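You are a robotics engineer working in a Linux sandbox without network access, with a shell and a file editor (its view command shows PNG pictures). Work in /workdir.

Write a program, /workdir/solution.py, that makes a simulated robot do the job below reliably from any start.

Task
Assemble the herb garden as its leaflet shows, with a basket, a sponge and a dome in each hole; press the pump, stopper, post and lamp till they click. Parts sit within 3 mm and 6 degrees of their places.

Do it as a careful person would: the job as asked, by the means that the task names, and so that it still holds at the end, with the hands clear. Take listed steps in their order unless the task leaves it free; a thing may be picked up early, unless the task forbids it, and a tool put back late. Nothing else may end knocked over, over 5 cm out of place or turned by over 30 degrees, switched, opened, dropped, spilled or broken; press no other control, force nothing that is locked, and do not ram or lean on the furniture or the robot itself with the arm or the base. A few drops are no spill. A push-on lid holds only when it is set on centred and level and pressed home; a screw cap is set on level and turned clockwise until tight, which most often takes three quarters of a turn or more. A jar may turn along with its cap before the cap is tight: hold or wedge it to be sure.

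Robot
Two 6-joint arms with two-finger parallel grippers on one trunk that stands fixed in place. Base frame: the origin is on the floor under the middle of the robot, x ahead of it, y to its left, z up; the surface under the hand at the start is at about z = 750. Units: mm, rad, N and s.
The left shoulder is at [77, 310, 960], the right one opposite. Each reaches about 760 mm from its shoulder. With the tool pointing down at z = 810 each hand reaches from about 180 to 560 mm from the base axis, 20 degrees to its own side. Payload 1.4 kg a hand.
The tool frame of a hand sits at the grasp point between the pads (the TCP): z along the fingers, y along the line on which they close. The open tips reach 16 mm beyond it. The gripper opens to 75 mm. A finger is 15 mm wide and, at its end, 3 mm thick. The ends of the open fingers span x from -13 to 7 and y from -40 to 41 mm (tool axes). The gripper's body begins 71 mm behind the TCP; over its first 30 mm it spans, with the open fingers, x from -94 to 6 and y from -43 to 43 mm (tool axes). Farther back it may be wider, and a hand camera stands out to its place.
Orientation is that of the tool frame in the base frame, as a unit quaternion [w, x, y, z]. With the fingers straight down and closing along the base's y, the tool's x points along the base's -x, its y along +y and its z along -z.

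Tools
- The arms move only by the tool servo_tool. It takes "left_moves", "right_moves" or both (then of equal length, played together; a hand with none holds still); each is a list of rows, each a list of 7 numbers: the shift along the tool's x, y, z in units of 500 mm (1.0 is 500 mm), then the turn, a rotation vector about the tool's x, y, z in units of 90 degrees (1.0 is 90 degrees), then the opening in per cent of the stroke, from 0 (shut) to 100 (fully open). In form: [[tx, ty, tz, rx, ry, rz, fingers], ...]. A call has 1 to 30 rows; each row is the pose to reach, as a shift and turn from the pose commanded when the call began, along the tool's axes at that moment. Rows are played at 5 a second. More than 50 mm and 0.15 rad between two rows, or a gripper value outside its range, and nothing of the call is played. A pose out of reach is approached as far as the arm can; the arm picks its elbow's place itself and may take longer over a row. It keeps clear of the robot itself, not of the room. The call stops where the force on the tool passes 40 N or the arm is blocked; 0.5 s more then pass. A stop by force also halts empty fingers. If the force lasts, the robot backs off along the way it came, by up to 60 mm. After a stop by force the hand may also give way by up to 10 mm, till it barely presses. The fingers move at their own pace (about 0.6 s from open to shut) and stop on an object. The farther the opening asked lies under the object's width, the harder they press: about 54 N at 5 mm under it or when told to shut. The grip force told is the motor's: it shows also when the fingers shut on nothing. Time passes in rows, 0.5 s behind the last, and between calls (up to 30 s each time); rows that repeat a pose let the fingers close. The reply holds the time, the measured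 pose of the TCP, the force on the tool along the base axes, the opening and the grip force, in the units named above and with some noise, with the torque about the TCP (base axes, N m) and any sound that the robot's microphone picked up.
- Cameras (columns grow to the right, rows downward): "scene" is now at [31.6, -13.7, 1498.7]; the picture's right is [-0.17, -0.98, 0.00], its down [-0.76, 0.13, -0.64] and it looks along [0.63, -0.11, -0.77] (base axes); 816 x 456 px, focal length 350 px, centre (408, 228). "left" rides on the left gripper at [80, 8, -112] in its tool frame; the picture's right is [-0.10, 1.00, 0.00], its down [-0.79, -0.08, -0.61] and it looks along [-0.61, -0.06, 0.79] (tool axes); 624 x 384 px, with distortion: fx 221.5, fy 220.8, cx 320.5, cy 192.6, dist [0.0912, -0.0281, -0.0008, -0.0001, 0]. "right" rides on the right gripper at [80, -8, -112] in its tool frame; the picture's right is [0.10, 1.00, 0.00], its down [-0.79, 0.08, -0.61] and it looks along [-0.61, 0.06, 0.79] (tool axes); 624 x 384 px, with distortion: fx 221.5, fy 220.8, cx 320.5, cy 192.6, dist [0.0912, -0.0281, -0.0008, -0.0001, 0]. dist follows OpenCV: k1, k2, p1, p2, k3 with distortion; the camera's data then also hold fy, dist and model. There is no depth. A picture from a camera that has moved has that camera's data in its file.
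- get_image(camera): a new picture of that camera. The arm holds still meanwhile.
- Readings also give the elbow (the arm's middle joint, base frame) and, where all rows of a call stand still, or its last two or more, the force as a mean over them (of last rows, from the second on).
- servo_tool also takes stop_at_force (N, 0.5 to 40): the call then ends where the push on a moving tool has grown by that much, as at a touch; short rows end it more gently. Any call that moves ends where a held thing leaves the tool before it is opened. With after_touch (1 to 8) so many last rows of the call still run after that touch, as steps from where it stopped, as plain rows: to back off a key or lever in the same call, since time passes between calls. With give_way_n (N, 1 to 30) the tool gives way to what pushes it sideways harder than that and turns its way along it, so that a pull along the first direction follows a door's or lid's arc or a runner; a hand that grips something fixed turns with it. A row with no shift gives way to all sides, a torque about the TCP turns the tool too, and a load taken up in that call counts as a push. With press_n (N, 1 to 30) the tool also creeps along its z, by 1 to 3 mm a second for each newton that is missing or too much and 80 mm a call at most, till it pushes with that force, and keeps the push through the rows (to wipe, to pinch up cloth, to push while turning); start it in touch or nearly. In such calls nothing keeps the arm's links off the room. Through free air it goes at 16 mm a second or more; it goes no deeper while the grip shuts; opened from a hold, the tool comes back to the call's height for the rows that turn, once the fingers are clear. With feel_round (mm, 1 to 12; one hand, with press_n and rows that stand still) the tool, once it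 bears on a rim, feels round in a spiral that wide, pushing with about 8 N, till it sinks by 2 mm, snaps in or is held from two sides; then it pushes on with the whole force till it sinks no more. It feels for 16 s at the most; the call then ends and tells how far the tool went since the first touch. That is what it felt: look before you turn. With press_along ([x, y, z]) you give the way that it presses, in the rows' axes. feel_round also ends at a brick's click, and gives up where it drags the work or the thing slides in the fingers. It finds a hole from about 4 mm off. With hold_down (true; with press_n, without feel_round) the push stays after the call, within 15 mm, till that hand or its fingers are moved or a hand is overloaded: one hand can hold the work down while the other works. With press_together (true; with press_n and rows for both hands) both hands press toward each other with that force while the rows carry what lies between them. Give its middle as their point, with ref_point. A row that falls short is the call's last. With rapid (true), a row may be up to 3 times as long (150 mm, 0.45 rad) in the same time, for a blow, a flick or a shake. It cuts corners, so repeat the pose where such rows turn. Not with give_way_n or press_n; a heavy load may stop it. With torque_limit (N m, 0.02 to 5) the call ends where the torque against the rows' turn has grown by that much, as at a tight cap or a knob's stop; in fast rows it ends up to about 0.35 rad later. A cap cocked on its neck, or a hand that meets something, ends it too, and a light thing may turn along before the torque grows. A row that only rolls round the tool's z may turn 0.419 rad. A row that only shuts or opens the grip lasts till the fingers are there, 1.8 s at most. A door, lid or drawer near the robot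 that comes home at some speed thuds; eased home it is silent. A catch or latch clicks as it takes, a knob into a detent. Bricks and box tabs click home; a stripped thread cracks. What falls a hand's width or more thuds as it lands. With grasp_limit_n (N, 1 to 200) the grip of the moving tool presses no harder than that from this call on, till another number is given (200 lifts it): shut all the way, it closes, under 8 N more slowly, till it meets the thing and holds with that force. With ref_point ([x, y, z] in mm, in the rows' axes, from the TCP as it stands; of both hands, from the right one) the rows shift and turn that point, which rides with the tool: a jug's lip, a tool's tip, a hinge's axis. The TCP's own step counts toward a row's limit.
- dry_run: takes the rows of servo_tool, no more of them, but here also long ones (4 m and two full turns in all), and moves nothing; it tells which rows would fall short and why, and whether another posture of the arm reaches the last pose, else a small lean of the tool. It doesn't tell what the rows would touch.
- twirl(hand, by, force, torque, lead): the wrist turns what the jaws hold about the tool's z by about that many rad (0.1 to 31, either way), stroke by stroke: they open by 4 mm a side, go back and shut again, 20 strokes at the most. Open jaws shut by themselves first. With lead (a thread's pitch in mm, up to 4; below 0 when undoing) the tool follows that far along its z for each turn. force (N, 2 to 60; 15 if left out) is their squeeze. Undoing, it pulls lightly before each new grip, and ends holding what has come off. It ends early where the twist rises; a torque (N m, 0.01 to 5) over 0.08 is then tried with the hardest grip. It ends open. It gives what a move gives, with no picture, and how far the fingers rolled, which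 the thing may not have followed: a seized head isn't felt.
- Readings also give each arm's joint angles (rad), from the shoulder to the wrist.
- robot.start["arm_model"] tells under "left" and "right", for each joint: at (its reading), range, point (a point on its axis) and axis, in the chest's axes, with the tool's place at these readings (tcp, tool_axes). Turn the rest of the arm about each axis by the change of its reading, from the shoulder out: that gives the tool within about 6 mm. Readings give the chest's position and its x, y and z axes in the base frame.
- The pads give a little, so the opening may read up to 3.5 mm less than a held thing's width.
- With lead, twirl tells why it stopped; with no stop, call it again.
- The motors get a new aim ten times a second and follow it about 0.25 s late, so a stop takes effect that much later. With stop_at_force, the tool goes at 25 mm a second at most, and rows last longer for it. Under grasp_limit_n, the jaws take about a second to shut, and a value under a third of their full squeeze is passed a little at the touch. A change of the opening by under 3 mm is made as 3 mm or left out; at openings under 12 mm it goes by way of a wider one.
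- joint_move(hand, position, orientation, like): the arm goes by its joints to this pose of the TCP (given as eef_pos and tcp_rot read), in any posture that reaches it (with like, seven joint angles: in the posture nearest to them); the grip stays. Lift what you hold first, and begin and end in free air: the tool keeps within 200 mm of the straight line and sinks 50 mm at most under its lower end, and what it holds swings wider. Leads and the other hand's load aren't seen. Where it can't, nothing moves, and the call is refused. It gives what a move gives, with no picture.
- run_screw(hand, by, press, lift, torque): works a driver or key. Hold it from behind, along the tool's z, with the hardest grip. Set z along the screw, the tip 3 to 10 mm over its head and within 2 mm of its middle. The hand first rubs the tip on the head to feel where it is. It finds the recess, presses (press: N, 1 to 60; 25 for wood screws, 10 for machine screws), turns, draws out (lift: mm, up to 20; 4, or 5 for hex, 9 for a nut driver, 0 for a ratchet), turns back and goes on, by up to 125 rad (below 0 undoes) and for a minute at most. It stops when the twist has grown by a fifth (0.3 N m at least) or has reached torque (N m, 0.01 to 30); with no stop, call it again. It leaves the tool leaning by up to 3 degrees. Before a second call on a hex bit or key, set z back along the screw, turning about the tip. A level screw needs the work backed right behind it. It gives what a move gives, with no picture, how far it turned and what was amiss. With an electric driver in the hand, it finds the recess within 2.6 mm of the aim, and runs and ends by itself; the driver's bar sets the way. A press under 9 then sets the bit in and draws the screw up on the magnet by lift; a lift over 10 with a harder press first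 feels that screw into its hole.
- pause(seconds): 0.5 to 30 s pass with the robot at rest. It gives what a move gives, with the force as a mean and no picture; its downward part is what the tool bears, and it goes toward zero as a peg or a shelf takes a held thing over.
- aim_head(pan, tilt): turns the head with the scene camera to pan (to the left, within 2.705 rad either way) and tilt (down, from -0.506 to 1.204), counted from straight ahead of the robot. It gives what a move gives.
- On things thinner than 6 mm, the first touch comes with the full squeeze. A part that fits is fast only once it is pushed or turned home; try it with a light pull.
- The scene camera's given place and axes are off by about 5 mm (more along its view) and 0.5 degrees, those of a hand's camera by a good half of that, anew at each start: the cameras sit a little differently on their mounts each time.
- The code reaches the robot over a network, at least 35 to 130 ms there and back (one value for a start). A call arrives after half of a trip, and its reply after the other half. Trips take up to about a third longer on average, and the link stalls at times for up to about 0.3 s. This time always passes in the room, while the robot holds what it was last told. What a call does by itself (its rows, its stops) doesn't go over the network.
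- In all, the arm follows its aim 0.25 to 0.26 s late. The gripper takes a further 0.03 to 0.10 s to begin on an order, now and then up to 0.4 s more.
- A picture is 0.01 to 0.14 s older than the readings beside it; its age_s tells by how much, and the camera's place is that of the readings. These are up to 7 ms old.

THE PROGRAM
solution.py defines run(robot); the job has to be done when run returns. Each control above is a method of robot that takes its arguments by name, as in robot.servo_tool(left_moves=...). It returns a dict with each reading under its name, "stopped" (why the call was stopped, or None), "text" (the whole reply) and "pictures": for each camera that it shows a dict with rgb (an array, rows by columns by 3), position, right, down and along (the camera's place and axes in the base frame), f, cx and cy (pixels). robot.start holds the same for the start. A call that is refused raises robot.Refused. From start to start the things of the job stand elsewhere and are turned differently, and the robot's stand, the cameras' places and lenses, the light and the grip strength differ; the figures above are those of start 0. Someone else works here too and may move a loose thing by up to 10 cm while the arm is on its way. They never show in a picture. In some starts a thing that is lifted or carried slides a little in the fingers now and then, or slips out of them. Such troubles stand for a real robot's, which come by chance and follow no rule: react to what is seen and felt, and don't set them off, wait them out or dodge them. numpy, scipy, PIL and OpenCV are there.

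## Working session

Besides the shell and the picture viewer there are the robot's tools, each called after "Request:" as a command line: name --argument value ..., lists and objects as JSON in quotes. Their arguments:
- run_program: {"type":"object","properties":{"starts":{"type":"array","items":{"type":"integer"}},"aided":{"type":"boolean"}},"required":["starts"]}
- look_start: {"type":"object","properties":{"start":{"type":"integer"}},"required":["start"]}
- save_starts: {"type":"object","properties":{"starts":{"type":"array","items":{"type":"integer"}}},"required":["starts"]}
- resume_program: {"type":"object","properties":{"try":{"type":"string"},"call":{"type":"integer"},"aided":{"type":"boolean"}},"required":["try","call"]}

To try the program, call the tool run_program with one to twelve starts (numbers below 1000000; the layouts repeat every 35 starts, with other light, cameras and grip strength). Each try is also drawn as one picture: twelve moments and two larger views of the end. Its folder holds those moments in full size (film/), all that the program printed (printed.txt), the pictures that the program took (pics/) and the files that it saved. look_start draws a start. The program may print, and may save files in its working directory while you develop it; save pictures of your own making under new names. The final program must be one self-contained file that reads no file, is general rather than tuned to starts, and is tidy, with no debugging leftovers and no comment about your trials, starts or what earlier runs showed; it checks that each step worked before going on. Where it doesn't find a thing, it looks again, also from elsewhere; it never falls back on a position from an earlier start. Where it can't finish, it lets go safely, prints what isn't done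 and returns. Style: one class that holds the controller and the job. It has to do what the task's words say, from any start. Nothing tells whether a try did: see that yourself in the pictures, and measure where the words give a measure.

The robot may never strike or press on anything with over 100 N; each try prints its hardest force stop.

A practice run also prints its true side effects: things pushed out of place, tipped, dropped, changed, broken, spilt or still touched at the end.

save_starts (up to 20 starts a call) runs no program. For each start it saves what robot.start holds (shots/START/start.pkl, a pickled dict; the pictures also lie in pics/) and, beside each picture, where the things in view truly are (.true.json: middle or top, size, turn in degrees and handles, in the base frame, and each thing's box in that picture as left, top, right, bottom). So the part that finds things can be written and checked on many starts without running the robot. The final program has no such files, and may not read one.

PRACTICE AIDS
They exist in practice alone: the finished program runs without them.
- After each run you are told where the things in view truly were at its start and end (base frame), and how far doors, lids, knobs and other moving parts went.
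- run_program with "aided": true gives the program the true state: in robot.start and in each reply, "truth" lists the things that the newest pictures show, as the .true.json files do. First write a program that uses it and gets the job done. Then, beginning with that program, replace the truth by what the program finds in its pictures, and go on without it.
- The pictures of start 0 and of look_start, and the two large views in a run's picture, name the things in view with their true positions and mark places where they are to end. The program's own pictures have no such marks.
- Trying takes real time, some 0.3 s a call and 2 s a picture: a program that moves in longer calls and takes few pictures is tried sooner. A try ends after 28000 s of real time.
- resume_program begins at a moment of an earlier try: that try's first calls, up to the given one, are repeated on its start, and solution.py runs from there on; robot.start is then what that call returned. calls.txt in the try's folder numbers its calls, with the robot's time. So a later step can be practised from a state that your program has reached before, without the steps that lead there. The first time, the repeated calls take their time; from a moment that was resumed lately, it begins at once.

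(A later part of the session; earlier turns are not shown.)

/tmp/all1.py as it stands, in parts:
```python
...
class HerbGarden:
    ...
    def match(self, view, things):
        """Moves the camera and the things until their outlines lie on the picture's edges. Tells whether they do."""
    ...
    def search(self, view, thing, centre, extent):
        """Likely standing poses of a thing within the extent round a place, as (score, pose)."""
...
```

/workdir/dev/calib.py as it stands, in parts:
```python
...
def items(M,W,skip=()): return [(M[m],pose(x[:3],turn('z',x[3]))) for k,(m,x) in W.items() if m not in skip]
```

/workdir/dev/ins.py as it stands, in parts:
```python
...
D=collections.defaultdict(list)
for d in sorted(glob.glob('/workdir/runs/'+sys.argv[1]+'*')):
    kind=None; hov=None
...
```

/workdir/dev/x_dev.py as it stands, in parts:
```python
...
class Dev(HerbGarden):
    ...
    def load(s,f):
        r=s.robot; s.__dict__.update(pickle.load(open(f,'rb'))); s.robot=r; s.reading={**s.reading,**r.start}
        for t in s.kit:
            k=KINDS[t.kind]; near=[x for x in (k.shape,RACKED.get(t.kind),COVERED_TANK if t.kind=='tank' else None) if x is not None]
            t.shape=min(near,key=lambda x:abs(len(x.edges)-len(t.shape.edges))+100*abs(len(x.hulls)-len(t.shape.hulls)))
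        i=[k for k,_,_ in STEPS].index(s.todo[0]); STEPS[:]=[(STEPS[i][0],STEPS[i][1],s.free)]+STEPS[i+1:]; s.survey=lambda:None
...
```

```bash
cd /workdir/src; sed -n 1,160p c_*.py
```

```text
# ------------------------------------------------------------------------------- pictures

EDGE_WEIGHT = .4  # neighbouring edge points share their errors
EDGE_BIAS = 1.2  # pixels by which blur and glare may swell or shrink a thing all round


def tone(rgb):
    log = np.log(rgb + 8)
    return np.stack([log.mean(-1), log[..., 0] - log[..., 1], log[..., 2] - log[..., 1]], -1)


def unlike(tones, material):
    """How far tones lie from a material's, in units of its spread."""
    return np.sqrt(((tones - TONE[material]) / SPREAD[material]) ** 2 @ np.ones(3, np.float32))


def balance(picture):
    """Gains of red, green and blue that give the trays' wood its usual colour, or None without wood."""
    rgb = cv2.blur(picture['rgb'].astype(np.float32), (5, 5))[::3, ::3].reshape(-1, 3)
    tones = tone(rgb)
    lit, warmth = tones[:, 0] > 4.2, tones[:, 1] - tones[:, 2]
    grey = np.median(tones[lit & (warmth < np.percentile(warmth[lit], 50))], 0)
    wood = rgb[(unlike(tones - (grey - TONE[WHITE]) * (0, 1, 1), WOOD) < 2.2) & (warmth > grey[1] - grey[2] + .4)]
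    return np.float32((195, 154, 99) / np.median(wood, 0)) if len(wood) > 600 else None


def read_picture(picture, gains=1):
    u, _, v = np.linalg.svd(np.array([picture['right'], picture['down'], picture['along']], float).T)
    told = pose(picture['position'], u @ v)
    rgb = cv2.GaussianBlur(picture['rgb'].astype(np.float32), (0, 0), 0.7) * gains
    tones = tone(rgb)
    return Record(rgb=rgb, far=np.array([unlike(tones, material) for material in range(len(TONE))]), told=told, T=told,
                  focal=np.array([picture['f'], picture.get('fy', picture['f'])]),
                  centre=np.array([picture['cx'], picture['cy']]), dist=picture.get('dist', np.zeros(5)))


def project(view, points):
    """Pixels of points given in the camera's frame."""
    depth = np.maximum(points[..., 2], 1)
    x, y = points[..., 0] / depth, points[..., 1] / depth
    k1, k2, p1, p2, k3 = view.dist
    r = np.minimum(x * x + y * y, 3.0)
    gain = 1 + r * (k1 + r * (k2 + r * k3))
    return np.stack([x * gain + 2 * p1 * x * y + p2 * (r + 2 * x * x),
                     y * gain + p1 * (r + 2 * y * y) + 2 * p2 * x * y], -1) * view.focal + view.centre


def in_picture(view, pixels):
    return ((pixels > 4) & (pixels < np.array(view.rgb.shape[1::-1]) - 5)).all(-1)


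def sample(image, pixels):
    grid = pixels.reshape(-1, pixels.shape[-2], 2).astype(np.float32)
    values = cv2.remap(image, grid, None, cv2.INTER_LINEAR, borderMode=cv2.BORDER_REPLICATE)
    return values.reshape(*pixels.shape[:-1], -1)


def hidden(points, eye, hulls, margin):
    """Which points lie behind one of the convex bodies, grown by the margin."""
    covered = np.zeros(len(points), bool)
    for planes in hulls:
        along = (points - eye) @ planes[:, :3].T + 1e-9
        cut = (margin - planes[:, :3] @ eye - planes[:, 3]) / along
        covered |= np.where(along < 0, cut, 0).max(1, initial=0) < np.where(along > 0, cut, 1).min(1, initial=1)
    return covered


def clearance(points, hulls):
    """Least distance from the points to the convex bodies; negative inside."""
    return min([(points @ planes[:, :3].T + planes[:, 3]).max(1).min() for planes in hulls], default=np.inf)


def outline(view, shape, T, covers=()):
    """Edge points that show of a shape at T, with the covers (shape, pose) in the way.

    Poses are in the camera's frame. The normals are in pixels and point into the material.
    """
    edges, eye = shape.edges, inv(T)[:3, 3]
    sight = unit(eye - edges[:, :3])
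    one, other = (edges[:, 6:9] * sight).sum(1), (edges[:, 9:12] * sight).sum(1)
    creased = (edges[:, 12] > 0) & (one > .15) & (other > .15)
    index = np.flatnonzero(creased | ((one > 0) != (other > 0)))
    seen = apply(T, edges[index, :3])
    index = index[(seen[:, 2] > 20) & in_picture(view, project(view, seen))]
    index = index[~hidden(edges[index, :3], eye, shape.hulls, -0.4)]
    for cover, place in covers:
        if len(index):
            back = inv(place)
            index = index[~hidden(apply(back @ T, edges[index, :3]), back[:3, 3], cover.hulls, 0.8)]
    points, along, one, other = np.split(edges[index, :12], 4, 1)
    creased, bend = creased[index], (one * other).sum(1, keepdims=True)
    along = np.where(bend > .8, unit(np.cross(one + other, sight[index])), along)
    inward = np.where(creased[:, None], other * bend - one, -one - other)
    pixels = project(view, apply(T, points))
    normals = unit(project(view, apply(T, points + .1 * along)) - pixels)[:, ::-1] * (-1, 1)
    normals *= np.sign(((project(view, apply(T, points + .1 * inward)) - pixels) * normals).sum(1))[:, None]
    return Record(index=index, points=points, pixels=pixels, normals=normals,
                  material=np.where(creased, LIT, edges[index, 13]).astype(int))


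def find_edges(view, line, reach):
    """For each outline point the offset (pixels) to the fitting edge nearby, and its weight."""
    steps = np.arange(-reach - 1.5, reach + 1.6, .5)
    across = line.pixels[:, None] + steps[:, None] * line.normals[:, None]
    along = (line.normals[:, ::-1] * (-1, 1))[:, None]
    colour = sum(sample(view.rgb, across + k * along) for k in (-1, 0, 1)) / 3
    far = unlike(tone(colour), line.material[:, None])
    contrast = np.linalg.norm(colour[:, 4:] - colour[:, :-4], axis=-1)
    before, middle, after = contrast[:, :-2], contrast[:, 1:-1], contrast[:, 2:]
    weight = np.clip((middle - 5) / 20, 0, 1) * np.clip((far[:, :-6] - far[:, 6:]) / .2, 0, 1)
    weight *= (middle >= before) & (middle > after)
    best = np.arange(len(weight)), (weight * middle ** .3 * np.exp(-.5 * (steps[3:-3] / reach) ** 2)).argmax(1)
    curve = np.minimum(before[best] - 2 * middle[best] + after[best], -1e-6)
    return np.clip(steps[3:-3][best[1]] + .25 * (before[best] - after[best]) / curve, -reach, reach), weight[best]


def unlike_at(view, material, pixels):
    columns, rows = np.moveaxis(np.clip(pixels + .5, 0, np.array(view.rgb.shape[1::-1]) - 1).astype(int), -1, 0)
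    return view.far[material, rows, columns]


def filling(view, material, pixels):
    """How well each set of pixels shows the material, from 0 to 1."""
    return (in_picture(view, pixels) / (1 + (unlike_at(view, material, pixels) / 1.7) ** 4)).mean(-1)


def agreement(view, line, pixels, gap):
    """How well the outline would fit at each set of pixels, from 0 to 1."""
    inner = unlike_at(view, line.material, pixels + gap * line.normals)
    outer = unlike_at(view, line.material, pixels - gap * line.normals)
    alike = np.where(line.material == LIT, .5, 1 / (1 + (inner / 2.2) ** 4))
    return (alike * np.tanh(np.maximum(outer - inner, 0)) * in_picture(view, pixels)).mean(-1)


def slopes(view, line, T):
    """Pixels that each outline point moves along its normal per twist of the shape, and of the camera."""
    seen = apply(T, line.points)
    pull = np.stack([((project(view, seen + step) - line.pixels) * line.normals).sum(1)
                     for step in .01 * np.eye(3)], 1) / .01
    own = pull @ T[:3, :3]
    return np.c_[own, np.cross(line.points, own)], -np.c_[pull, np.cross(seen, pull)]


def trusted(weight, misfit, reach):
    return weight / (1 + (misfit * 2.5 / reach) ** 2) ** 2


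def robust_step(slope, offset, weight, reach, prior, drift):
    """The step that best explains the offsets, outliers aside, and the information it rests on.

    prior is the information held before, about a point from which the estimate is off by drift.
    """
    step = np.zeros(len(prior))
    for _ in range(4):
        weighted = slope.T * trusted(weight, offset - slope @ step, reach)
        total = prior + weighted @ slope
        step = np.linalg.solve(total, weighted @ offset - prior @ drift)
    return step, total
```

```bash
cd /workdir/dev; sed -i "s#sorted(glob.glob('/workdir/runs/'+sys.argv\[1\]+'\*'))#[d for p in sys.argv[1:] for d in sorted(glob.glob('/workdir/runs/'+p+'*'))]#" de.py; time python3 de.py 018 019 021
```

```text
first 111 true sd [0.97 1.06] mean [-0.24 -0.31] err along 0.58+-0.75 across -0.09+-0.67 r90/max [0.89 1.75 3.33] match [0.68 0.87] true r [1.26 2.21 2.76 3.18]
later near 519 true sd [1.02 1.03] mean [-0.29 -0.11] err along 0.33+-0.99 across -0.09+-0.76 r90/max [0.96 1.83 6.67] match [0.51 0.76] true r [1.26 2.17 2.76 3.18]
later far 660 true sd [0.96 1.03] mean [-0.29 -0.27] err along 0.38+-0.92 across 0.03+-0.73 r90/max [0.98 1.93 3.48] match [0.45 0.73] true r [1.26 2.17 2.76 3.49]
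real	0m35.035s
user	0m58.299s
sys	0m1.089s
```

```bash
cd /workdir/dev; cat > d2.py <<'EOF'
import glob,re,sys,numpy as np,collections
np.set_printoptions(suppress=True,precision=1,linewidth=200)
S=collections.defaultdict(list); I=[]
for p in sys.argv[1:]:
  for d in sorted(glob.glob('/workdir/runs/'+p+'*')):
    kind=None; last=None; L=open(d+'/dev.txt').read().split('\n')
    for i,l in enumerate(L):
        if ' PLAN ' in l: kind=l.split()[2]
        m=re.match(r' *(\d+) in -?\d+ +([lr]) \[([^|]*)\|([^\]]*)\] F \[([^\]]*)\]',l)
        if m: last=np.r_[np.array(m[3].split(),float),np.array(m[5].split(),float)]
        if m and kind=='dome': I.append(last)
        m=re.match(r' *(\d+) seated (\w+) ([\d.]+) -> ([\d.]+) \[([^\]]*)\] \[([^\]]*)\]',l)
        if m:
            e=re.search(r'ERR \[([^\]]*)\]',L[i+1]); e=np.array(e[1].split(),float) if e else np.full(3,np.nan)
            S[m[2]].append((d[-3:],int(m[1]),float(m[3]),float(m[4]),np.array(m[5].split(),float),np.array(m[6].split(),float),e,last))
for k,v in S.items():
    l=np.array([x[2] for x in v]); print(k,len(v),'likeness',np.percentile(l,[0,3,10,50]).round(2).tolist(),'refits',sum(abs(x[4]).max()>0 for x in v))
    for x in v:
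        if abs(x[4]).max()>0 or x[2]<.5 or abs(x[6][2])>3: print('   ',*x[:7],x[7][:3])
I=np.array(I); r=np.hypot(I[:,0],I[:,1])
for a,b in ((-9,2),(2,3),(3,4),(4,5),(5,6),(6,7),(7,20)):
    m=(I[:,2]>a)&(I[:,2]<=b); print(a,b,m.sum(),np.sort(r[m])[-6:], 'Fz',np.percentile(I[m,5],[10,50,90]))
EOF
python3 d2.py 018 019 021 | cut -c1-150
```

```text
pump 35 likeness [0.6, 0.61, 0.65, 0.74] refits 2
    105 47 0.68 0.8 [-0.2  0.1  1.2] [ 1.3 -1.   1.3] [ 0.8  0.1 -1.5] [0.1 0.1 2.2]
    123 50 0.74 0.84 [2.3 0.3 3. ] [ 0.6 -2.4  0.3] [ 0.1  1.2 -1.5] [-0.5 -0.6  1.3]
deck 34 likeness [0.68, 0.68, 0.7, 0.75] refits 0
stopper 35 likeness [0.54, 0.54, 0.74, 0.89] refits 4
    106 95 0.7 0.83 [-1.7  2.1 -0.9] [-0.5 -2.1  2.5] [-0.6 -1.  -1. ] [0.7 0.6 3.1]
    110 100 0.54 0.89 [1.  4.6 1.6] [-21.5  -1.2  -2.1] [-0.4 -0.  -5.1] [-0.7  0.4  4.9]
    110 103 0.54 0.83 [-1.7  3.7  0. ] [-13.8   0.8   1.5] [-0.3 -0.1 -5.1] [-0.7  0.4  4.9]
    116 130 0.64 0.82 [ 0.6 -1.2  2.7] [-1.7 -2.   0.6] [ 0.1 -0.6 -1.1] [ 2.4 -0.2  3.4]
basket 134 likeness [0.4, 0.41, 0.43, 0.57] refits 0
    105 122 0.41 0.41 [-0. -0. -0.] [0. 0. 0.] [ 1.7  0.2 -0.1] [ 0.1 -0.6  4.2]
    105 158 0.46 0.46 [-0. -0.  0.] [0. 0. 0.] [-1.4 -0.5 -0.1] [-0.8 -0.8  3.1]
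    105 176 0.43 0.43 [ 0. -0. -0.] [0. 0. 0.] [ 2.5 -0.5 -0.1] [ 0.5 -0.7  4.2]
    106 143 0.43 0.43 [-0. -0.  0.] [0. 0. 0.] [ 0.8  1.  -0.1] [ 1.7 -0.6  5.3]
    106 163 0.44 0.44 [-0. -0. -0.] [0. 0. 0.] [-2.5  1.7 -0.1] [ 0.9 -0.3  3.8]
    106 183 0.43 0.43 [-0. -0. -0.] [0. 0. 0.] [-2.1  0.6 -0.2] [-0.6  0.8  5. ]
    107 135 0.43 0.43 [-0. -0.  0.] [0. 0. 0.] [-0.6  1.  -0.2] [0.5 0.1 3.2]
    107 155 0.4 0.4 [-0. -0. -0.] [0. 0. 0.] [-0.3  0.5 -0.2] [ 0.8 -0.5  4.3]
    107 172 0.43 0.43 [-0. -0.  0.] [0. 0. 0.] [-0.2  1.1 -0.2] [0.3 0.3 4.2]
    108 129 0.49 0.49 [0. 0. 0.] [0. 0. 0.] [-0.6  0.8 -0.1] [ 2.2 -1.9  7.1]
    108 146 0.47 0.47 [-0. -0. -0.] [0. 0. 0.] [-0.6  1.8 -0.2] [-0.6  0.5  2.5]
    108 163 0.44 0.44 [ 0. -0.  0.] [0. 0. 0.] [-1.8  1.2 -0.1] [ 0.2 -0.7  3.2]
    108 179 0.41 0.41 [ 0. -0. -0.] [0. 0. 0.] [-1.6  0.9 -0.2] [-0.9 -0.   3.6]
    109 126 0.47 0.47 [0. 0. 0.] [0. 0. 0.] [-1.1  0.3 -0.1] [0.5 0.5 2.4]
    109 144 0.48 0.48 [-0.  0. -0.] [0. 0. 0.] [-0.2 -1.1 -0.2] [ 1.1 -1.   1.7]
    109 161 0.41 0.41 [-0.  0.  0.] [0. 0. 0.] [-0.9  1.5 -0.2] [-0.6  1.1  2.9]
    109 178 0.43 0.43 [-0.  0. -0.] [0. 0. 0.] [-1.3  1.  -0.3] [ 0.8 -0.7  5.9]
    110 129 0.42 0.42 [-0.  0. -0.] [0. 0. 0.] [-0.1 -0.9 -0.1] [-0.3  0.4  2.3]
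    110 149 0.49 0.49 [-0.  0. -0.] [0. 0. 0.] [-0.3 -0.5 -0.2] [ 0.5 -0.4  3.5]
    110 166 0.49 0.49 [-0.  0.  0.] [0. 0. 0.] [ 0.6  0.2 -0.3] [-1.6  1.1  4.5]
    110 183 0.44 0.44 [-0.  0. -0.] [0. 0. 0.] [-0.2  0.9 -0.3] [-0.7 -0.2  4.5]
    111 137 0.49 0.49 [-0.  0. -0.] [0. 0. 0.] [-0.4 -0.7 -0.1] [ 1.  -0.8  6.7]
    111 157 0.46 0.46 [ 0. -0.  0.] [0. 0. 0.] [ 0.2 -0.8 -0.2] [0.3 1.1 2. ]
    111 176 0.44 0.44 [ 0. -0.  0.] [0. 0. 0.] [-0.4  0.1 -0.3] [ 1.3 -1.2  5.6]
    112 132 0.49 0.49 [0. 0. 0.] [0. 0. 0.] [-1.2  0.7 -0.2] [-0.1 -1.3  3.8]
    112 171 0.45 0.45 [0. 0. 0.] [0. 0. 0.] [-0.2  0.1 -0.2] [-1.1 -1.7  4.1]
    112 189 0.4 0.4 [-0.  0. -0.] [0. 0. 0.] [ 0.4  0.4 -0.2] [-0.7  0.1  3.7]
    113 130 0.42 0.42 [ 0.  0. -0.] [0. 0. 0.] [ 0.6  0.7 -0.2] [-0.9  0.5  2.3]
    114 151 0.43 0.43 [ 0. -0.  0.] [0. 0. 0.] [-0.2 -0.7 -0.1] [0.6 0.5 1.4]
    114 171 0.46 0.46 [-0. -0.  0.] [0. 0. 0.] [-1.5 -0.6 -0.2] [-0.1 -1.2  4.1]
    115 132 0.4 0.4 [-0. -0.  0.] [0. 0. 0.] [-1.7  0.6 -0.1] [-1.   0.5  4.4]
    115 151 0.49 0.49 [ 0. -0. -0.] [0. 0. 0.] [ 0.2  0.4 -0.2] [-0.   0.3  5.1]
    115 170 0.46 0.46 [ 0. -0.  0.] [0. 0. 0.] [ 0.9  1.4 -0.3] [-1.5  0.3  5.9]
    115 191 0.42 0.42 [ 0. -0.  0.] [0. 0. 0.] [-1.2  2.  -0.2] [0.1 0.1 3.3]
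    116 176 0.45 0.45 [ 0. -0.  0.] [0. 0. 0.] [ 0.3  0.4 -0.2] [-0.5 -0.4  3.4]
    116 196 0.46 0.46 [-0. -0.  0.] [0. 0. 0.] [ 0.5  0.1 -0.2] [-1.2  0.1  2.8]
    116 217 0.44 0.44 [-0. -0.  0.] [0. 0. 0.] [ 0.2  0.4 -0.3] [-0.9 -0.8  4.7]
sponge 159 likeness [0.12, 0.23, 0.54, 0.6] refits 31
    105 237 0.25 0.25 [-0. -0.  0.] [0. 0. 0.] [ 10.4 -12.8 -31. ] [ 0.7 -1.5 10.9]
    105 240 0.21 0.21 [-0. -0.  0.] [0. 0. 0.] [ 10.2 -12.8 -31. ] [ 0.7 -1.5 10.9]
    106 249 0.24 0.24 [-0.  0. -0.] [0. 0. 0.] [ 14.9   2.8 -30.2] [ 7.8  1.8 14.8]
    106 251 0.27 0.27 [-0.  0. -0.] [0. 0. 0.] [ 14.8   2.8 -30.2] [ 7.8  1.8 14.8]
    107 189 0.49 0.49 [-0. -0.  0.] [0. 0. 0.] [-0.1  1.4 -1.2] [-0.4 -0.6 11.8]
    108 276 0.12 0.12 [0. 0. 0.] [0. 0. 0.] [ 17.2 -22.3 -27.1] [ 1.  -1.2 14.9]
    108 279 0.17 0.41 [-16.2   5.1   2.9] [-17.7  12.7   3.4] [ 17.3 -22.4 -27.1] [ 1.  -1.2 14.9]
    109 195 0.46 0.58 [ 6.2  2.3 -3. ] [-0.1  2.7  1.2] [-0.6  2.4 -1.3] [-1.  -1.8 11.3]
    110 221 0.63 0.74 [-2.7 -1.7  3.5] [-1.5  4.7 -2.2] [ 0.8  0.3 -1.3] [ 0.1 -0.5 11.5]
    111 237 0.24 0.24 [-0. -0.  0.] [0. 0. 0.] [ 13.3   1.9 -30.2] [ 8.4  0.3 13.6]
    111 239 0.27 0.27 [-0. -0.  0.] [0. 0. 0.] [ 13.3   1.9 -30.2] [ 8.4  0.3 13.6]
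    114 226 0.17 0.17 [ 0. -0. -0.] [0. 0. 0.] [-30.6  10.4 -23. ] [ 12.6 -26.4  13.1]
    114 228 0.12 0.12 [ 0. -0. -0.] [0. 0. 0.] [-30.6  10.4 -23. ] [ 12.6 -26.4  13.1]
    117 255 0.6 0.71 [ 0.6 -4.4  4.5] [ 0.3 -0.9  0.2] [ 0.4  0.2 -1. ] [-1.3 -0.4  8.8]
    118 212 0.62 0.73 [-3.2 -0.8  4.9] [ 2.2  0.5 -3.7] [ 0.6  0.  -1.3] [ 0.6  0.1 10.3]
    118 237 0.59 0.73 [-5.8 -2.3  8.9] [ 0.2  1.2 -1.2] [ 2.   0.2 -1.3] [-0.1  0.3 11.8]
    119 241 0.61 0.74 [-4.3 -3.5  7.7] [0.4 1.1 0.5] [-0.  -1.5 -1.3] [ 0.7 -1.7 12.3]
    119 269 0.6 0.73 [-4.  -3.5  8.5] [-0.6 -0.2 -3.2] [ 1.  -1.2 -1.3] [-0.4 -0.5 10.2]
    120 211 0.61 0.74 [-5.9 -2.6  6.9] [ 0.5  2.  -5.5] [ 0.4 -0.4 -1.3] [-0.2 -0.5 10.7]
    121 205 0.62 0.74 [-3.5 -2.8  5.6] [ 0.2  1.  -0.5] [-0.5  0.  -1.2] [ 0.  -0.5 10.5]
    121 225 0.54 0.67 [ 4.4 -3.6  4.4] [-1.4 -3.   5.8] [-0.2  1.  -1.1] [-1.9 -0.6  8.3]
    121 245 0.6 0.73 [-4.4 -1.9  7.4] [ 1.2  0.2 -4.7] [ 0.7  0.3 -1. ] [-0.3 -0.6  9.8]
    123 225 0.59 0.7 [-3.6 -0.8  5.4] [ 1.2  1.1 -4. ] [-0.4 -0.5 -1.3] [ 1.4 -2.7 13. ]
    124 194 0.63 0.76 [-3.2 -2.7  5.4] [-0.6 -0.2  3.3] [-0.8 -0.5 -1.2] [ 0.4 -0.6 11.1]
    124 212 0.61 0.77 [-4.6 -1.6  7.7] [0.8 1.6 0.2] [-0.1  0.1 -1.2] [ 0.7 -0.9 11. ]
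    125 210 0.6 0.74 [-3.5 -2.5  7.5] [ 1.8 -0.4 -1.6] [ 1.2 -0.  -1.1] [ 0.5 -1.  11.1]
    125 229 0.62 0.78 [-4.5 -1.7  7.8] [0.8 0.6 0.4] [ 0.9  0.8 -1.1] [ 0.1 -0.9  9.9]
    127 189 0.61 0.75 [-4.4 -3.5  7.2] [0.4 1.1 6.7] [ 0.4 -1.1 -1.2] [ 0.5 -0.5 10.9]
    127 207 0.59 0.72 [-3.5 -2.9  7.4] [ 1.2 -0.6  0.7] [ 1.1 -1.4 -1.2] [-0.3  0.4  9.8]
    128 238 0.57 0.71 [-3.9 -1.6  6.6] [ 1.6  0.2 -5. ] [-0.2 -0.1 -1.2] [-0.5  0.4  9.3]
    129 288 0.58 0.71 [-4.5 -1.9  7.7] [-0.1  1.7 -2.3] [-0.1 -0.4 -1.1] [ 0.8 -1.5 11.7]
    131 180 0.6 0.72 [-4.9 -2.2  6.5] [-0.7  1.5 -1.2] [-1.  -0.8 -1.1] [-0.8 -0.2 10.8]
    131 237 0.59 0.73 [-4.9 -2.   7.7] [-0.1  2.  -4.1] [-1.  -1.8 -0.7] [ 0.2  0.4 10.7]
    134 192 0.58 0.71 [-4.3 -3.3  9.3] [ 0.1  2.2 -3.2] [-0.6  0.4 -1.3] [ 0.9 -0.6  9.4]
    134 229 0.61 0.73 [-4.  -1.5  6.8] [ 0.2  0.8 -4.5] [-0.4  0.2 -1.1] [ 0.8 -0.8 10.2]
    134 252 0.63 0.75 [-3.7 -1.6  4.5] [ 0.6  1.4 -1. ] [ 0.3  0.3 -1. ] [ 0.5 -2.  11.7]
    135 206 0.6 0.73 [-5.8 -2.4  6.2] [0.4 3.3 2. ] [-1.7  0.2 -1.1] [-0.  -0.4  9.8]
    135 226 0.59 0.74 [-5.3 -2.3  6.9] [ 0.6  1.2 -2.2] [-2.6 -1.4 -1.2] [-0.5 -1.3 14.7]
    136 256 0.6 0.74 [-4.9 -4.   7.6] [-0.7  1.9 -5.1] [-0.9 -0.1 -1. ] [ 0.2 -0.3 11.4]
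    137 241 0.56 0.7 [ 1.7 -4.7  9.7] [ 0.   0.1 -1.3] [-0.1  1.8 -1. ] [-1.  -0.6  9.5]
    140 240 0.62 0.74 [-3.3 -1.5  4.2] [ 0.9 -0.8 -0.5] [-0.9 -1.1 -1.5] [-0.  -0.8 12. ]
dome 115 likeness [0.31, 0.43, 0.62, 0.78] refits 25
    109 269 0.63 0.79 [-0.9  0.7  2.7] [-0.6 -5.6  1.3] [-1.2  2.5 -0.2] [-0.6 -0.1  4.5]
    109 291 0.5 0.67 [ 1.  -2.2  2. ] [5.7 2.4 5.8] [-0.4 -1.  -0.1] [-0.6 -0.2  1.5]
    109 347 0.56 0.71 [-0.1  4.4  8.6] [-3.3  0.  -5.1] [-5.7 -0.6 -5.3] [1.8 0.1 5. ]
    109 350 0.31 0.83 [-3.3  6.1  8.5] [-9.6 -2.8 -1.6] [-5.8 -0.5 -5.3] [1.8 0.1 5. ]
    109 370 0.66 0.83 [ 0.1 -1.2  3.9] [2.5 0.8 0.9] [-0.7 -1.  -0.4] [0.6 0.6 4.1]
    110 273 0.64 0.8 [-0.6 -0.3  2. ] [ 0.3 -3.3 -0.4] [ 0.4  0.3 -0.3] [-0.6 -0.   2.7]
    110 325 0.67 0.81 [-0.  -0.9  2.2] [0.2 2.8 3.3] [ 1.2 -1.4 -0.1] [-0.1  0.5  4. ]
    110 341 0.66 0.82 [-0.4 -1.9  2. ] [ 3.8 -2.4  3.9] [ 0.5  1.4 -0.1] [-0.5 -0.7  2.5]
    112 288 0.63 0.78 [1.5 1.6 0.7] [-1.3 -2.4 -1.3] [-1.8  1.7 -0.3] [ 1.  -0.9  3.5]
    113 270 0.71 0.8 [ 0.8 -1.3  1.2] [ 3.6 -0.1 -1.3] [ 0.4  1.1 -0.1] [ 0.8 -0.7  6. ]
    113 292 0.45 0.68 [-0.1  0.9  2. ] [-0.3  2.5 -2. ] [-1.9 -1.5 -0.1] [-0.   1.2  3.4]
    113 310 0.69 0.82 [ 0.7 -2.   3.3] [ 4.2  0.5 -0.7] [-0.1  0.3 -0.1] [-1.7 -0.4  3.6]
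    115 278 0.61 0.81 [-0.2  0.1  2.3] [ 2.4 -3.7 -0.8] [ 0.4  1.7 -0.1] [-0.4  0.4  2.9]
    115 294 0.68 0.78 [0.1 0.1 1. ] [ 1.6 -1.2 -0.2] [ 0.8  1.4 -0.1] [0.7 0.3 1.8]
    115 310 0.7 0.84 [-2.4 -1.4  1.4] [ 1.1 -2.1 -2.3] [-0.9 -1.2 -0. ] [0.5 0.1 2.4]
    115 330 0.64 0.8 [1.6 0.5 1.3] [ 3.3 -0.2  4.4] [-2.9  3.1  0.2] [-0.2  0.   4.3]
    116 347 0.42 0.61 [ 1.  -5.3  1.7] [ 3.1 -1.4  5.9] [-0.6 -0.5 -0.3] [4.4 0.8 4.9]
    116 373 0.39 0.39 [0. 0. 0.] [0. 0. 0.] [-1.6 -0.3 -0.2] [3.7 0.7 6.2]
    121 334 0.74 0.87 [ 0.6 -0.5 -2.6] [ 0.6  0.8 -2.1] [1.6 0.5 0.3] [-0.7 -0.1  1.2]
    126 299 0.66 0.81 [-0.3 -0.  -3.2] [ 0.3 -4.2  5.4] [ 0.5 -0.4  0.4] [-0.8  0.3  1.4]
    127 313 0.75 0.88 [ 0.3  0.9 -3.9] [ 1.4 -2.1  1.6] [ 1.2 -1.   0.4] [0.2 1.3 1.7]
    128 337 0.78 0.9 [-1.4 -0.7 -1.3] [ 0.9 -1.5  3.8] [-0.  -0.8  0.4] [-0.1 -0.9  4.3]
    129 408 0.36 0.53 [-1.5  3.4  4.1] [ 1.1  2.5 10.6] [-5.3 -3.2 -4.6] [5.3 2.2 4.9]
    131 271 0.61 0.85 [ 1.  -1.  -3.7] [ 8.2  0.2 -3.4] [2.5 0.1 0.5] [-1.4 -0.8 -0.1]
    136 366 0.5 0.91 [ 1.1 -1.6 -1.8] [0.1 0.9 1.5] [ 1.7 -0.4  0.5] [-1.1 -1.1  4.8]
    137 270 0.5 0.79 [-2.2  0.4 -2.6] [ 1.8 -4.8 -0.2] [ 1.4 -3.1  0.1] [ 0.8 -1.9  6.5]
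post 44 likeness [0.2, 0.2, 0.22, 0.3] refits 0
    107 344 0.23 0.23 [-0.  0. -0.] [0. 0. 0.] [-0.5 -1.6 -1.5] [ 0.5 -0.2  3.4]
    107 347 0.29 0.29 [-0.  0.  0.] [0. 0. 0.] [-0.5 -1.6 -1.5] [ 0.5 -0.2  3.4]
    109 394 0.25 0.25 [ 0. -0.  0.] [0. 0. 0.] [-0.5 -0.1 -1.5] [-1.  -0.1  2.5]
    109 397 0.33 0.33 [-0. -0.  0.] [0. 0. 0.] [-0.5 -0.2 -1.5] [-1.  -0.1  2.5]
    110 376 0.26 0.26 [ 0. -0.  0.] [0. 0. 0.] [ 0.5 -1.  -1.5] [-0.1 -0.4  1.8]
    112 410 0.33 0.33 [ 0. -0.  0.] [0. 0. 0.] [-0.2  0.3 -1.5] [-0.2 -0.1  5.4]
    113 341 0.2 0.2 [-0.  0.  0.] [0. 0. 0.] [ 0.6 -0.1 -1.5] [-0.6  0.2  3.2]
    115 360 0.2 0.2 [-0.  0. -0.] [0. 0. 0.] [-0.5 -2.1 -1.5] [0.5 0.2 1.6]
    116 441 0.37 0.37 [0. 0. 0.] [0. 0. 0.] [ 0.6 -1.5 -1.5] [ 0.5 -0.9  3.5]
    117 355 0.29 0.29 [0. 0. 0.] [0. 0. 0.] [ 0.7 -0.1 -1.5] [0.1 0.  2.9]
    117 358 0.34 0.34 [-0.  0.  0.] [0. 0. 0.] [ 0.7 -0.1 -1.5] [0.1 0.  2.9]
    118 382 0.36 0.36 [-0. -0. -0.] [0. 0. 0.] [ 0.5 -0.8 -1.5] [-0.2 -0.2  3.8]
    119 422 0.26 0.26 [-0.  0. -0.] [0. 0. 0.] [ 0.4 -1.1 -1.5] [-0.3  0.2  4. ]
    120 356 0.25 0.25 [-0. -0. -0.] [0. 0. 0.] [ 0.6  0.7 -1.5] [-0.1 -0.3  2.7]
    120 359 0.34 0.34 [0. 0. 0.] [0. 0. 0.] [ 0.7  0.8 -1.5] [-0.1 -0.3  2.7]
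    121 357 0.28 0.28 [-0.  0. -0.] [0. 0. 0.] [-0.6  0.4 -1.5] [-0.2  0.4  4.3]
    123 364 0.31 0.31 [0. 0. 0.] [0. 0. 0.] [-0.4 -1.4 -1.5] [-0.3  0.2  5.3]
    124 353 0.22 0.22 [ 0. -0.  0.] [0. 0. 0.] [-0.4  0.4 -1.5] [0.1 0.4 1.7]
    125 375 0.2 0.2 [ 0.  0. -0.] [0. 0. 0.] [ 0.7 -0.3 -1.5] [-0.   0.1  3. ]
    127 342 0.3 0.3 [-0. -0.  0.] [0. 0. 0.] [ 0.6 -0.5 -1.5] [-0.  -0.1  4.4]
    128 376 0.3 0.3 [-0.  0.  0.] [0. 0. 0.] [-0.2  0.3 -1.5] [-0.9  0.1  4.3]
    130 353 0.26 0.26 [0. 0. 0.] [0. 0. 0.] [ 0.6  0.4 -1.5] [-0.4  0.1  2.8]
    130 356 0.34 0.34 [ 0.  0. -0.] [0. 0. 0.] [ 0.5  0.4 -1.5] [-0.4  0.1  2.8]
    131 334 0.22 0.22 [-0. -0. -0.] [0. 0. 0.] [-0.3  0.2 -1.5] [0.1 0.8 2.4]
    133 388 0.3 0.3 [ 0. -0.  0.] [0. 0. 0.] [ 0.6 -0.7 -1.5] [0.1 0.5 3.5]
    134 349 0.27 0.27 [0. 0. 0.] [0. 0. 0.] [-0.3 -0.1 -1.5] [0.1 0.3 2.8]
    135 380 0.29 0.29 [-0. -0.  0.] [0. 0. 0.] [-0.3  2.4 -1.5] [-0.6  0.5  5.1]
    135 383 0.39 0.39 [0. 0. 0.] [0. 0. 0.] [-0.3  2.2 -1.5] [-0.6  0.5  5.1]
    137 360 0.2 0.2 [ 0.  0. -0.] [0. 0. 0.] [ 0.5 -2.  -1.5] [-0.5 -0.1  3.4]
    137 363 0.48 0.48 [ 0.  0. -0.] [0. 0. 0.] [ 0.6 -2.  -1.5] [-0.5 -0.1  3.4]
    138 351 0.26 0.26 [ 0.  0. -0.] [0. 0. 0.] [ 0.7 -0.  -1.5] [-0.6  0.4  3. ]
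    138 354 0.41 0.41 [-0.  0.  0.] [0. 0. 0.] [ 0.7  0.1 -1.5] [-0.6  0.4  3. ]
    140 384 0.26 0.26 [ 0. -0.  0.] [0. 0. 0.] [-0.7  0.3 -1.5] [-0.3  0.5  3. ]
    140 387 0.46 0.46 [0. 0. 0.] [0. 0. 0.] [-0.6  0.2 -1.5] [-0.3  0.5  3. ]
lamp 25 likeness [0.45, 0.47, 0.48, 0.54] refits 0
    112 456 0.45 0.45 [-0.  0.  0.] [0. 0. 0.] [nan nan nan] [ 1.9 -0.1 13.1]
    125 420 0.49 0.49 [ 0. -0. -0.] [0. 0. 0.] [nan nan nan] [ 5.1  1.4 11.5]
    131 379 0.48 0.48 [-0. -0. -0.] [0. 0. 0.] [nan nan nan] [ 5.4  1.3 12.3]
    134 391 0.48 0.48 [ 0. -0. -0.] [0. 0. 0.] [nan nan nan] [ 3.1  0.7 12.3]
-9 2 50 [1.7 1.7 1.7 1.8 1.9 3.3] Fz [1.2 1.9 3.4]
2 3 32 [1.3 1.4 1.8 1.9 1.9 2. ] Fz [1.6 2.  3.7]
3 4 9 [0.8 0.9 1.2 1.3 1.4 1.7] Fz [1.2 2.1 4.9]
4 5 11 [1.6 1.8 1.9 2.  4.5 5.7] Fz [1.6 2.6 6.3]
5 6 6 [1.1 1.2 1.8 1.9 4.1 5.4] Fz [2.1 4.9 6.6]
6 7 5 [1.2 1.4 2.1 3.2 3.8] Fz [1.9 3.5 6. ]
7 20 28 [5.  5.4 6.  6.1 8.  8.7] Fz [4.1 5.8 8.1]
```

```bash
cd /workdir/dev; python3 - <<'EOF'
import pickle,numpy as np
np.set_printoptions(suppress=True,precision=1,linewidth=200)
R=np.load('/tmp/de.npy'); A=R[R[:,2]==0]; r=np.hypot(A[:,3],A[:,4]); g=A[:,7]<3
print('good measured r',np.sort(r[g])[-10:]); print(A[~g][:,:11])
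st,log=pickle.load(open('/workdir/runs/021_start132/log.pkl','rb'))
for i,(n,k,c) in enumerate(log):
    if 'of reach' in c.get('text',''): print(i,[x for x in c if 'left' not in x and 'right' not in x]); t=c['text']; j=t.index('of reach'); print(t[max(0,j-200):j+330]); break
import glob,re,collections
C=collections.Counter()
for d in glob.glob('/workdir/runs/0[12][891]*'):
    try: st,log=pickle.load(open(d+'/log.pkl','rb'))
    except: continue
    for n,k,c in log:
        t=c.get('text','')
        if n=='servo_tool':
            for l in t.split('\n'):
                if not re.match(r'(left|right)_|time_s|chest|head',l): C[re.sub(r'-?[\d.]+','N',l)[:170]]+=1
for l,n in C.most_common(14): print(n,l)
EOF
```

```text
good measured r [2.3 2.3 2.4 2.5 2.5 2.7 2.9 3.  3.1 3.2]
[[109.  347.    0.   -0.5   1.3   0.    6.   16.    0.5  41.  181.9]
 [129.  408.    0.   -0.2   1.8  -4.    5.   15.    0.3  44.  180.4]]
33 ['stopped', 'text', 'time_s', 'chest position', 'chest axes', 'head pan, tilt', 'truth', 'pictures']
ight_moment: [-0.03, -0.03, -0.04]
right_opening: 51.8
right_finger_force: 0.0
right_joint angles: [1.197, 0.665, 0.0, 1.553, 0.869, 1.532, -0.354]
right_elbow: [127.1, -130.0, 1167.9]
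right hand out of reach, approached as far as the arm can: row 2 (row 2: the arm would meet the robot's body; short by 4.0 mm and 0.0 rad)
right joints allow a turn about the tool's z of: [2.443, 0.0]
chest position: [-0.0, -0.1, 960.0]
chest axes: [[1.0, 0.0, 0.0], [0.0, 1.0, 0.0], [0.0, 0.0, 1.0]]
head pan, tilt: [-0.588, 1.108]
4999 left joints allow a turn about the tool's z of: [N, N]
4966 right joints allow a turn about the tool's z of: [N, N]
121 heard: snap
10 right hand out of reach, approached as far as the arm can: row N (row N: the arm would meet the robot's body; short by N mm and N rad)
3 left hand out of reach, approached as far as the arm can: row N (row N: joint N at its end (N is at the shoulder); short by N mm and N rad)
2 right hand out of reach, approached as far as the arm can: row N (row N: the arm can't take that pose from this posture; short by N mm and N rad)
2 stopped in row N (right hand): the held thing left the tool; the commanded pose is now the measured one
2 stopped in row N (left hand): the held thing left the tool; the commanded pose is now the measured one
1 left hand out of reach, approached as far as the arm can: row N (row N: the arm would meet the robot's body; short by N mm and N rad)
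```

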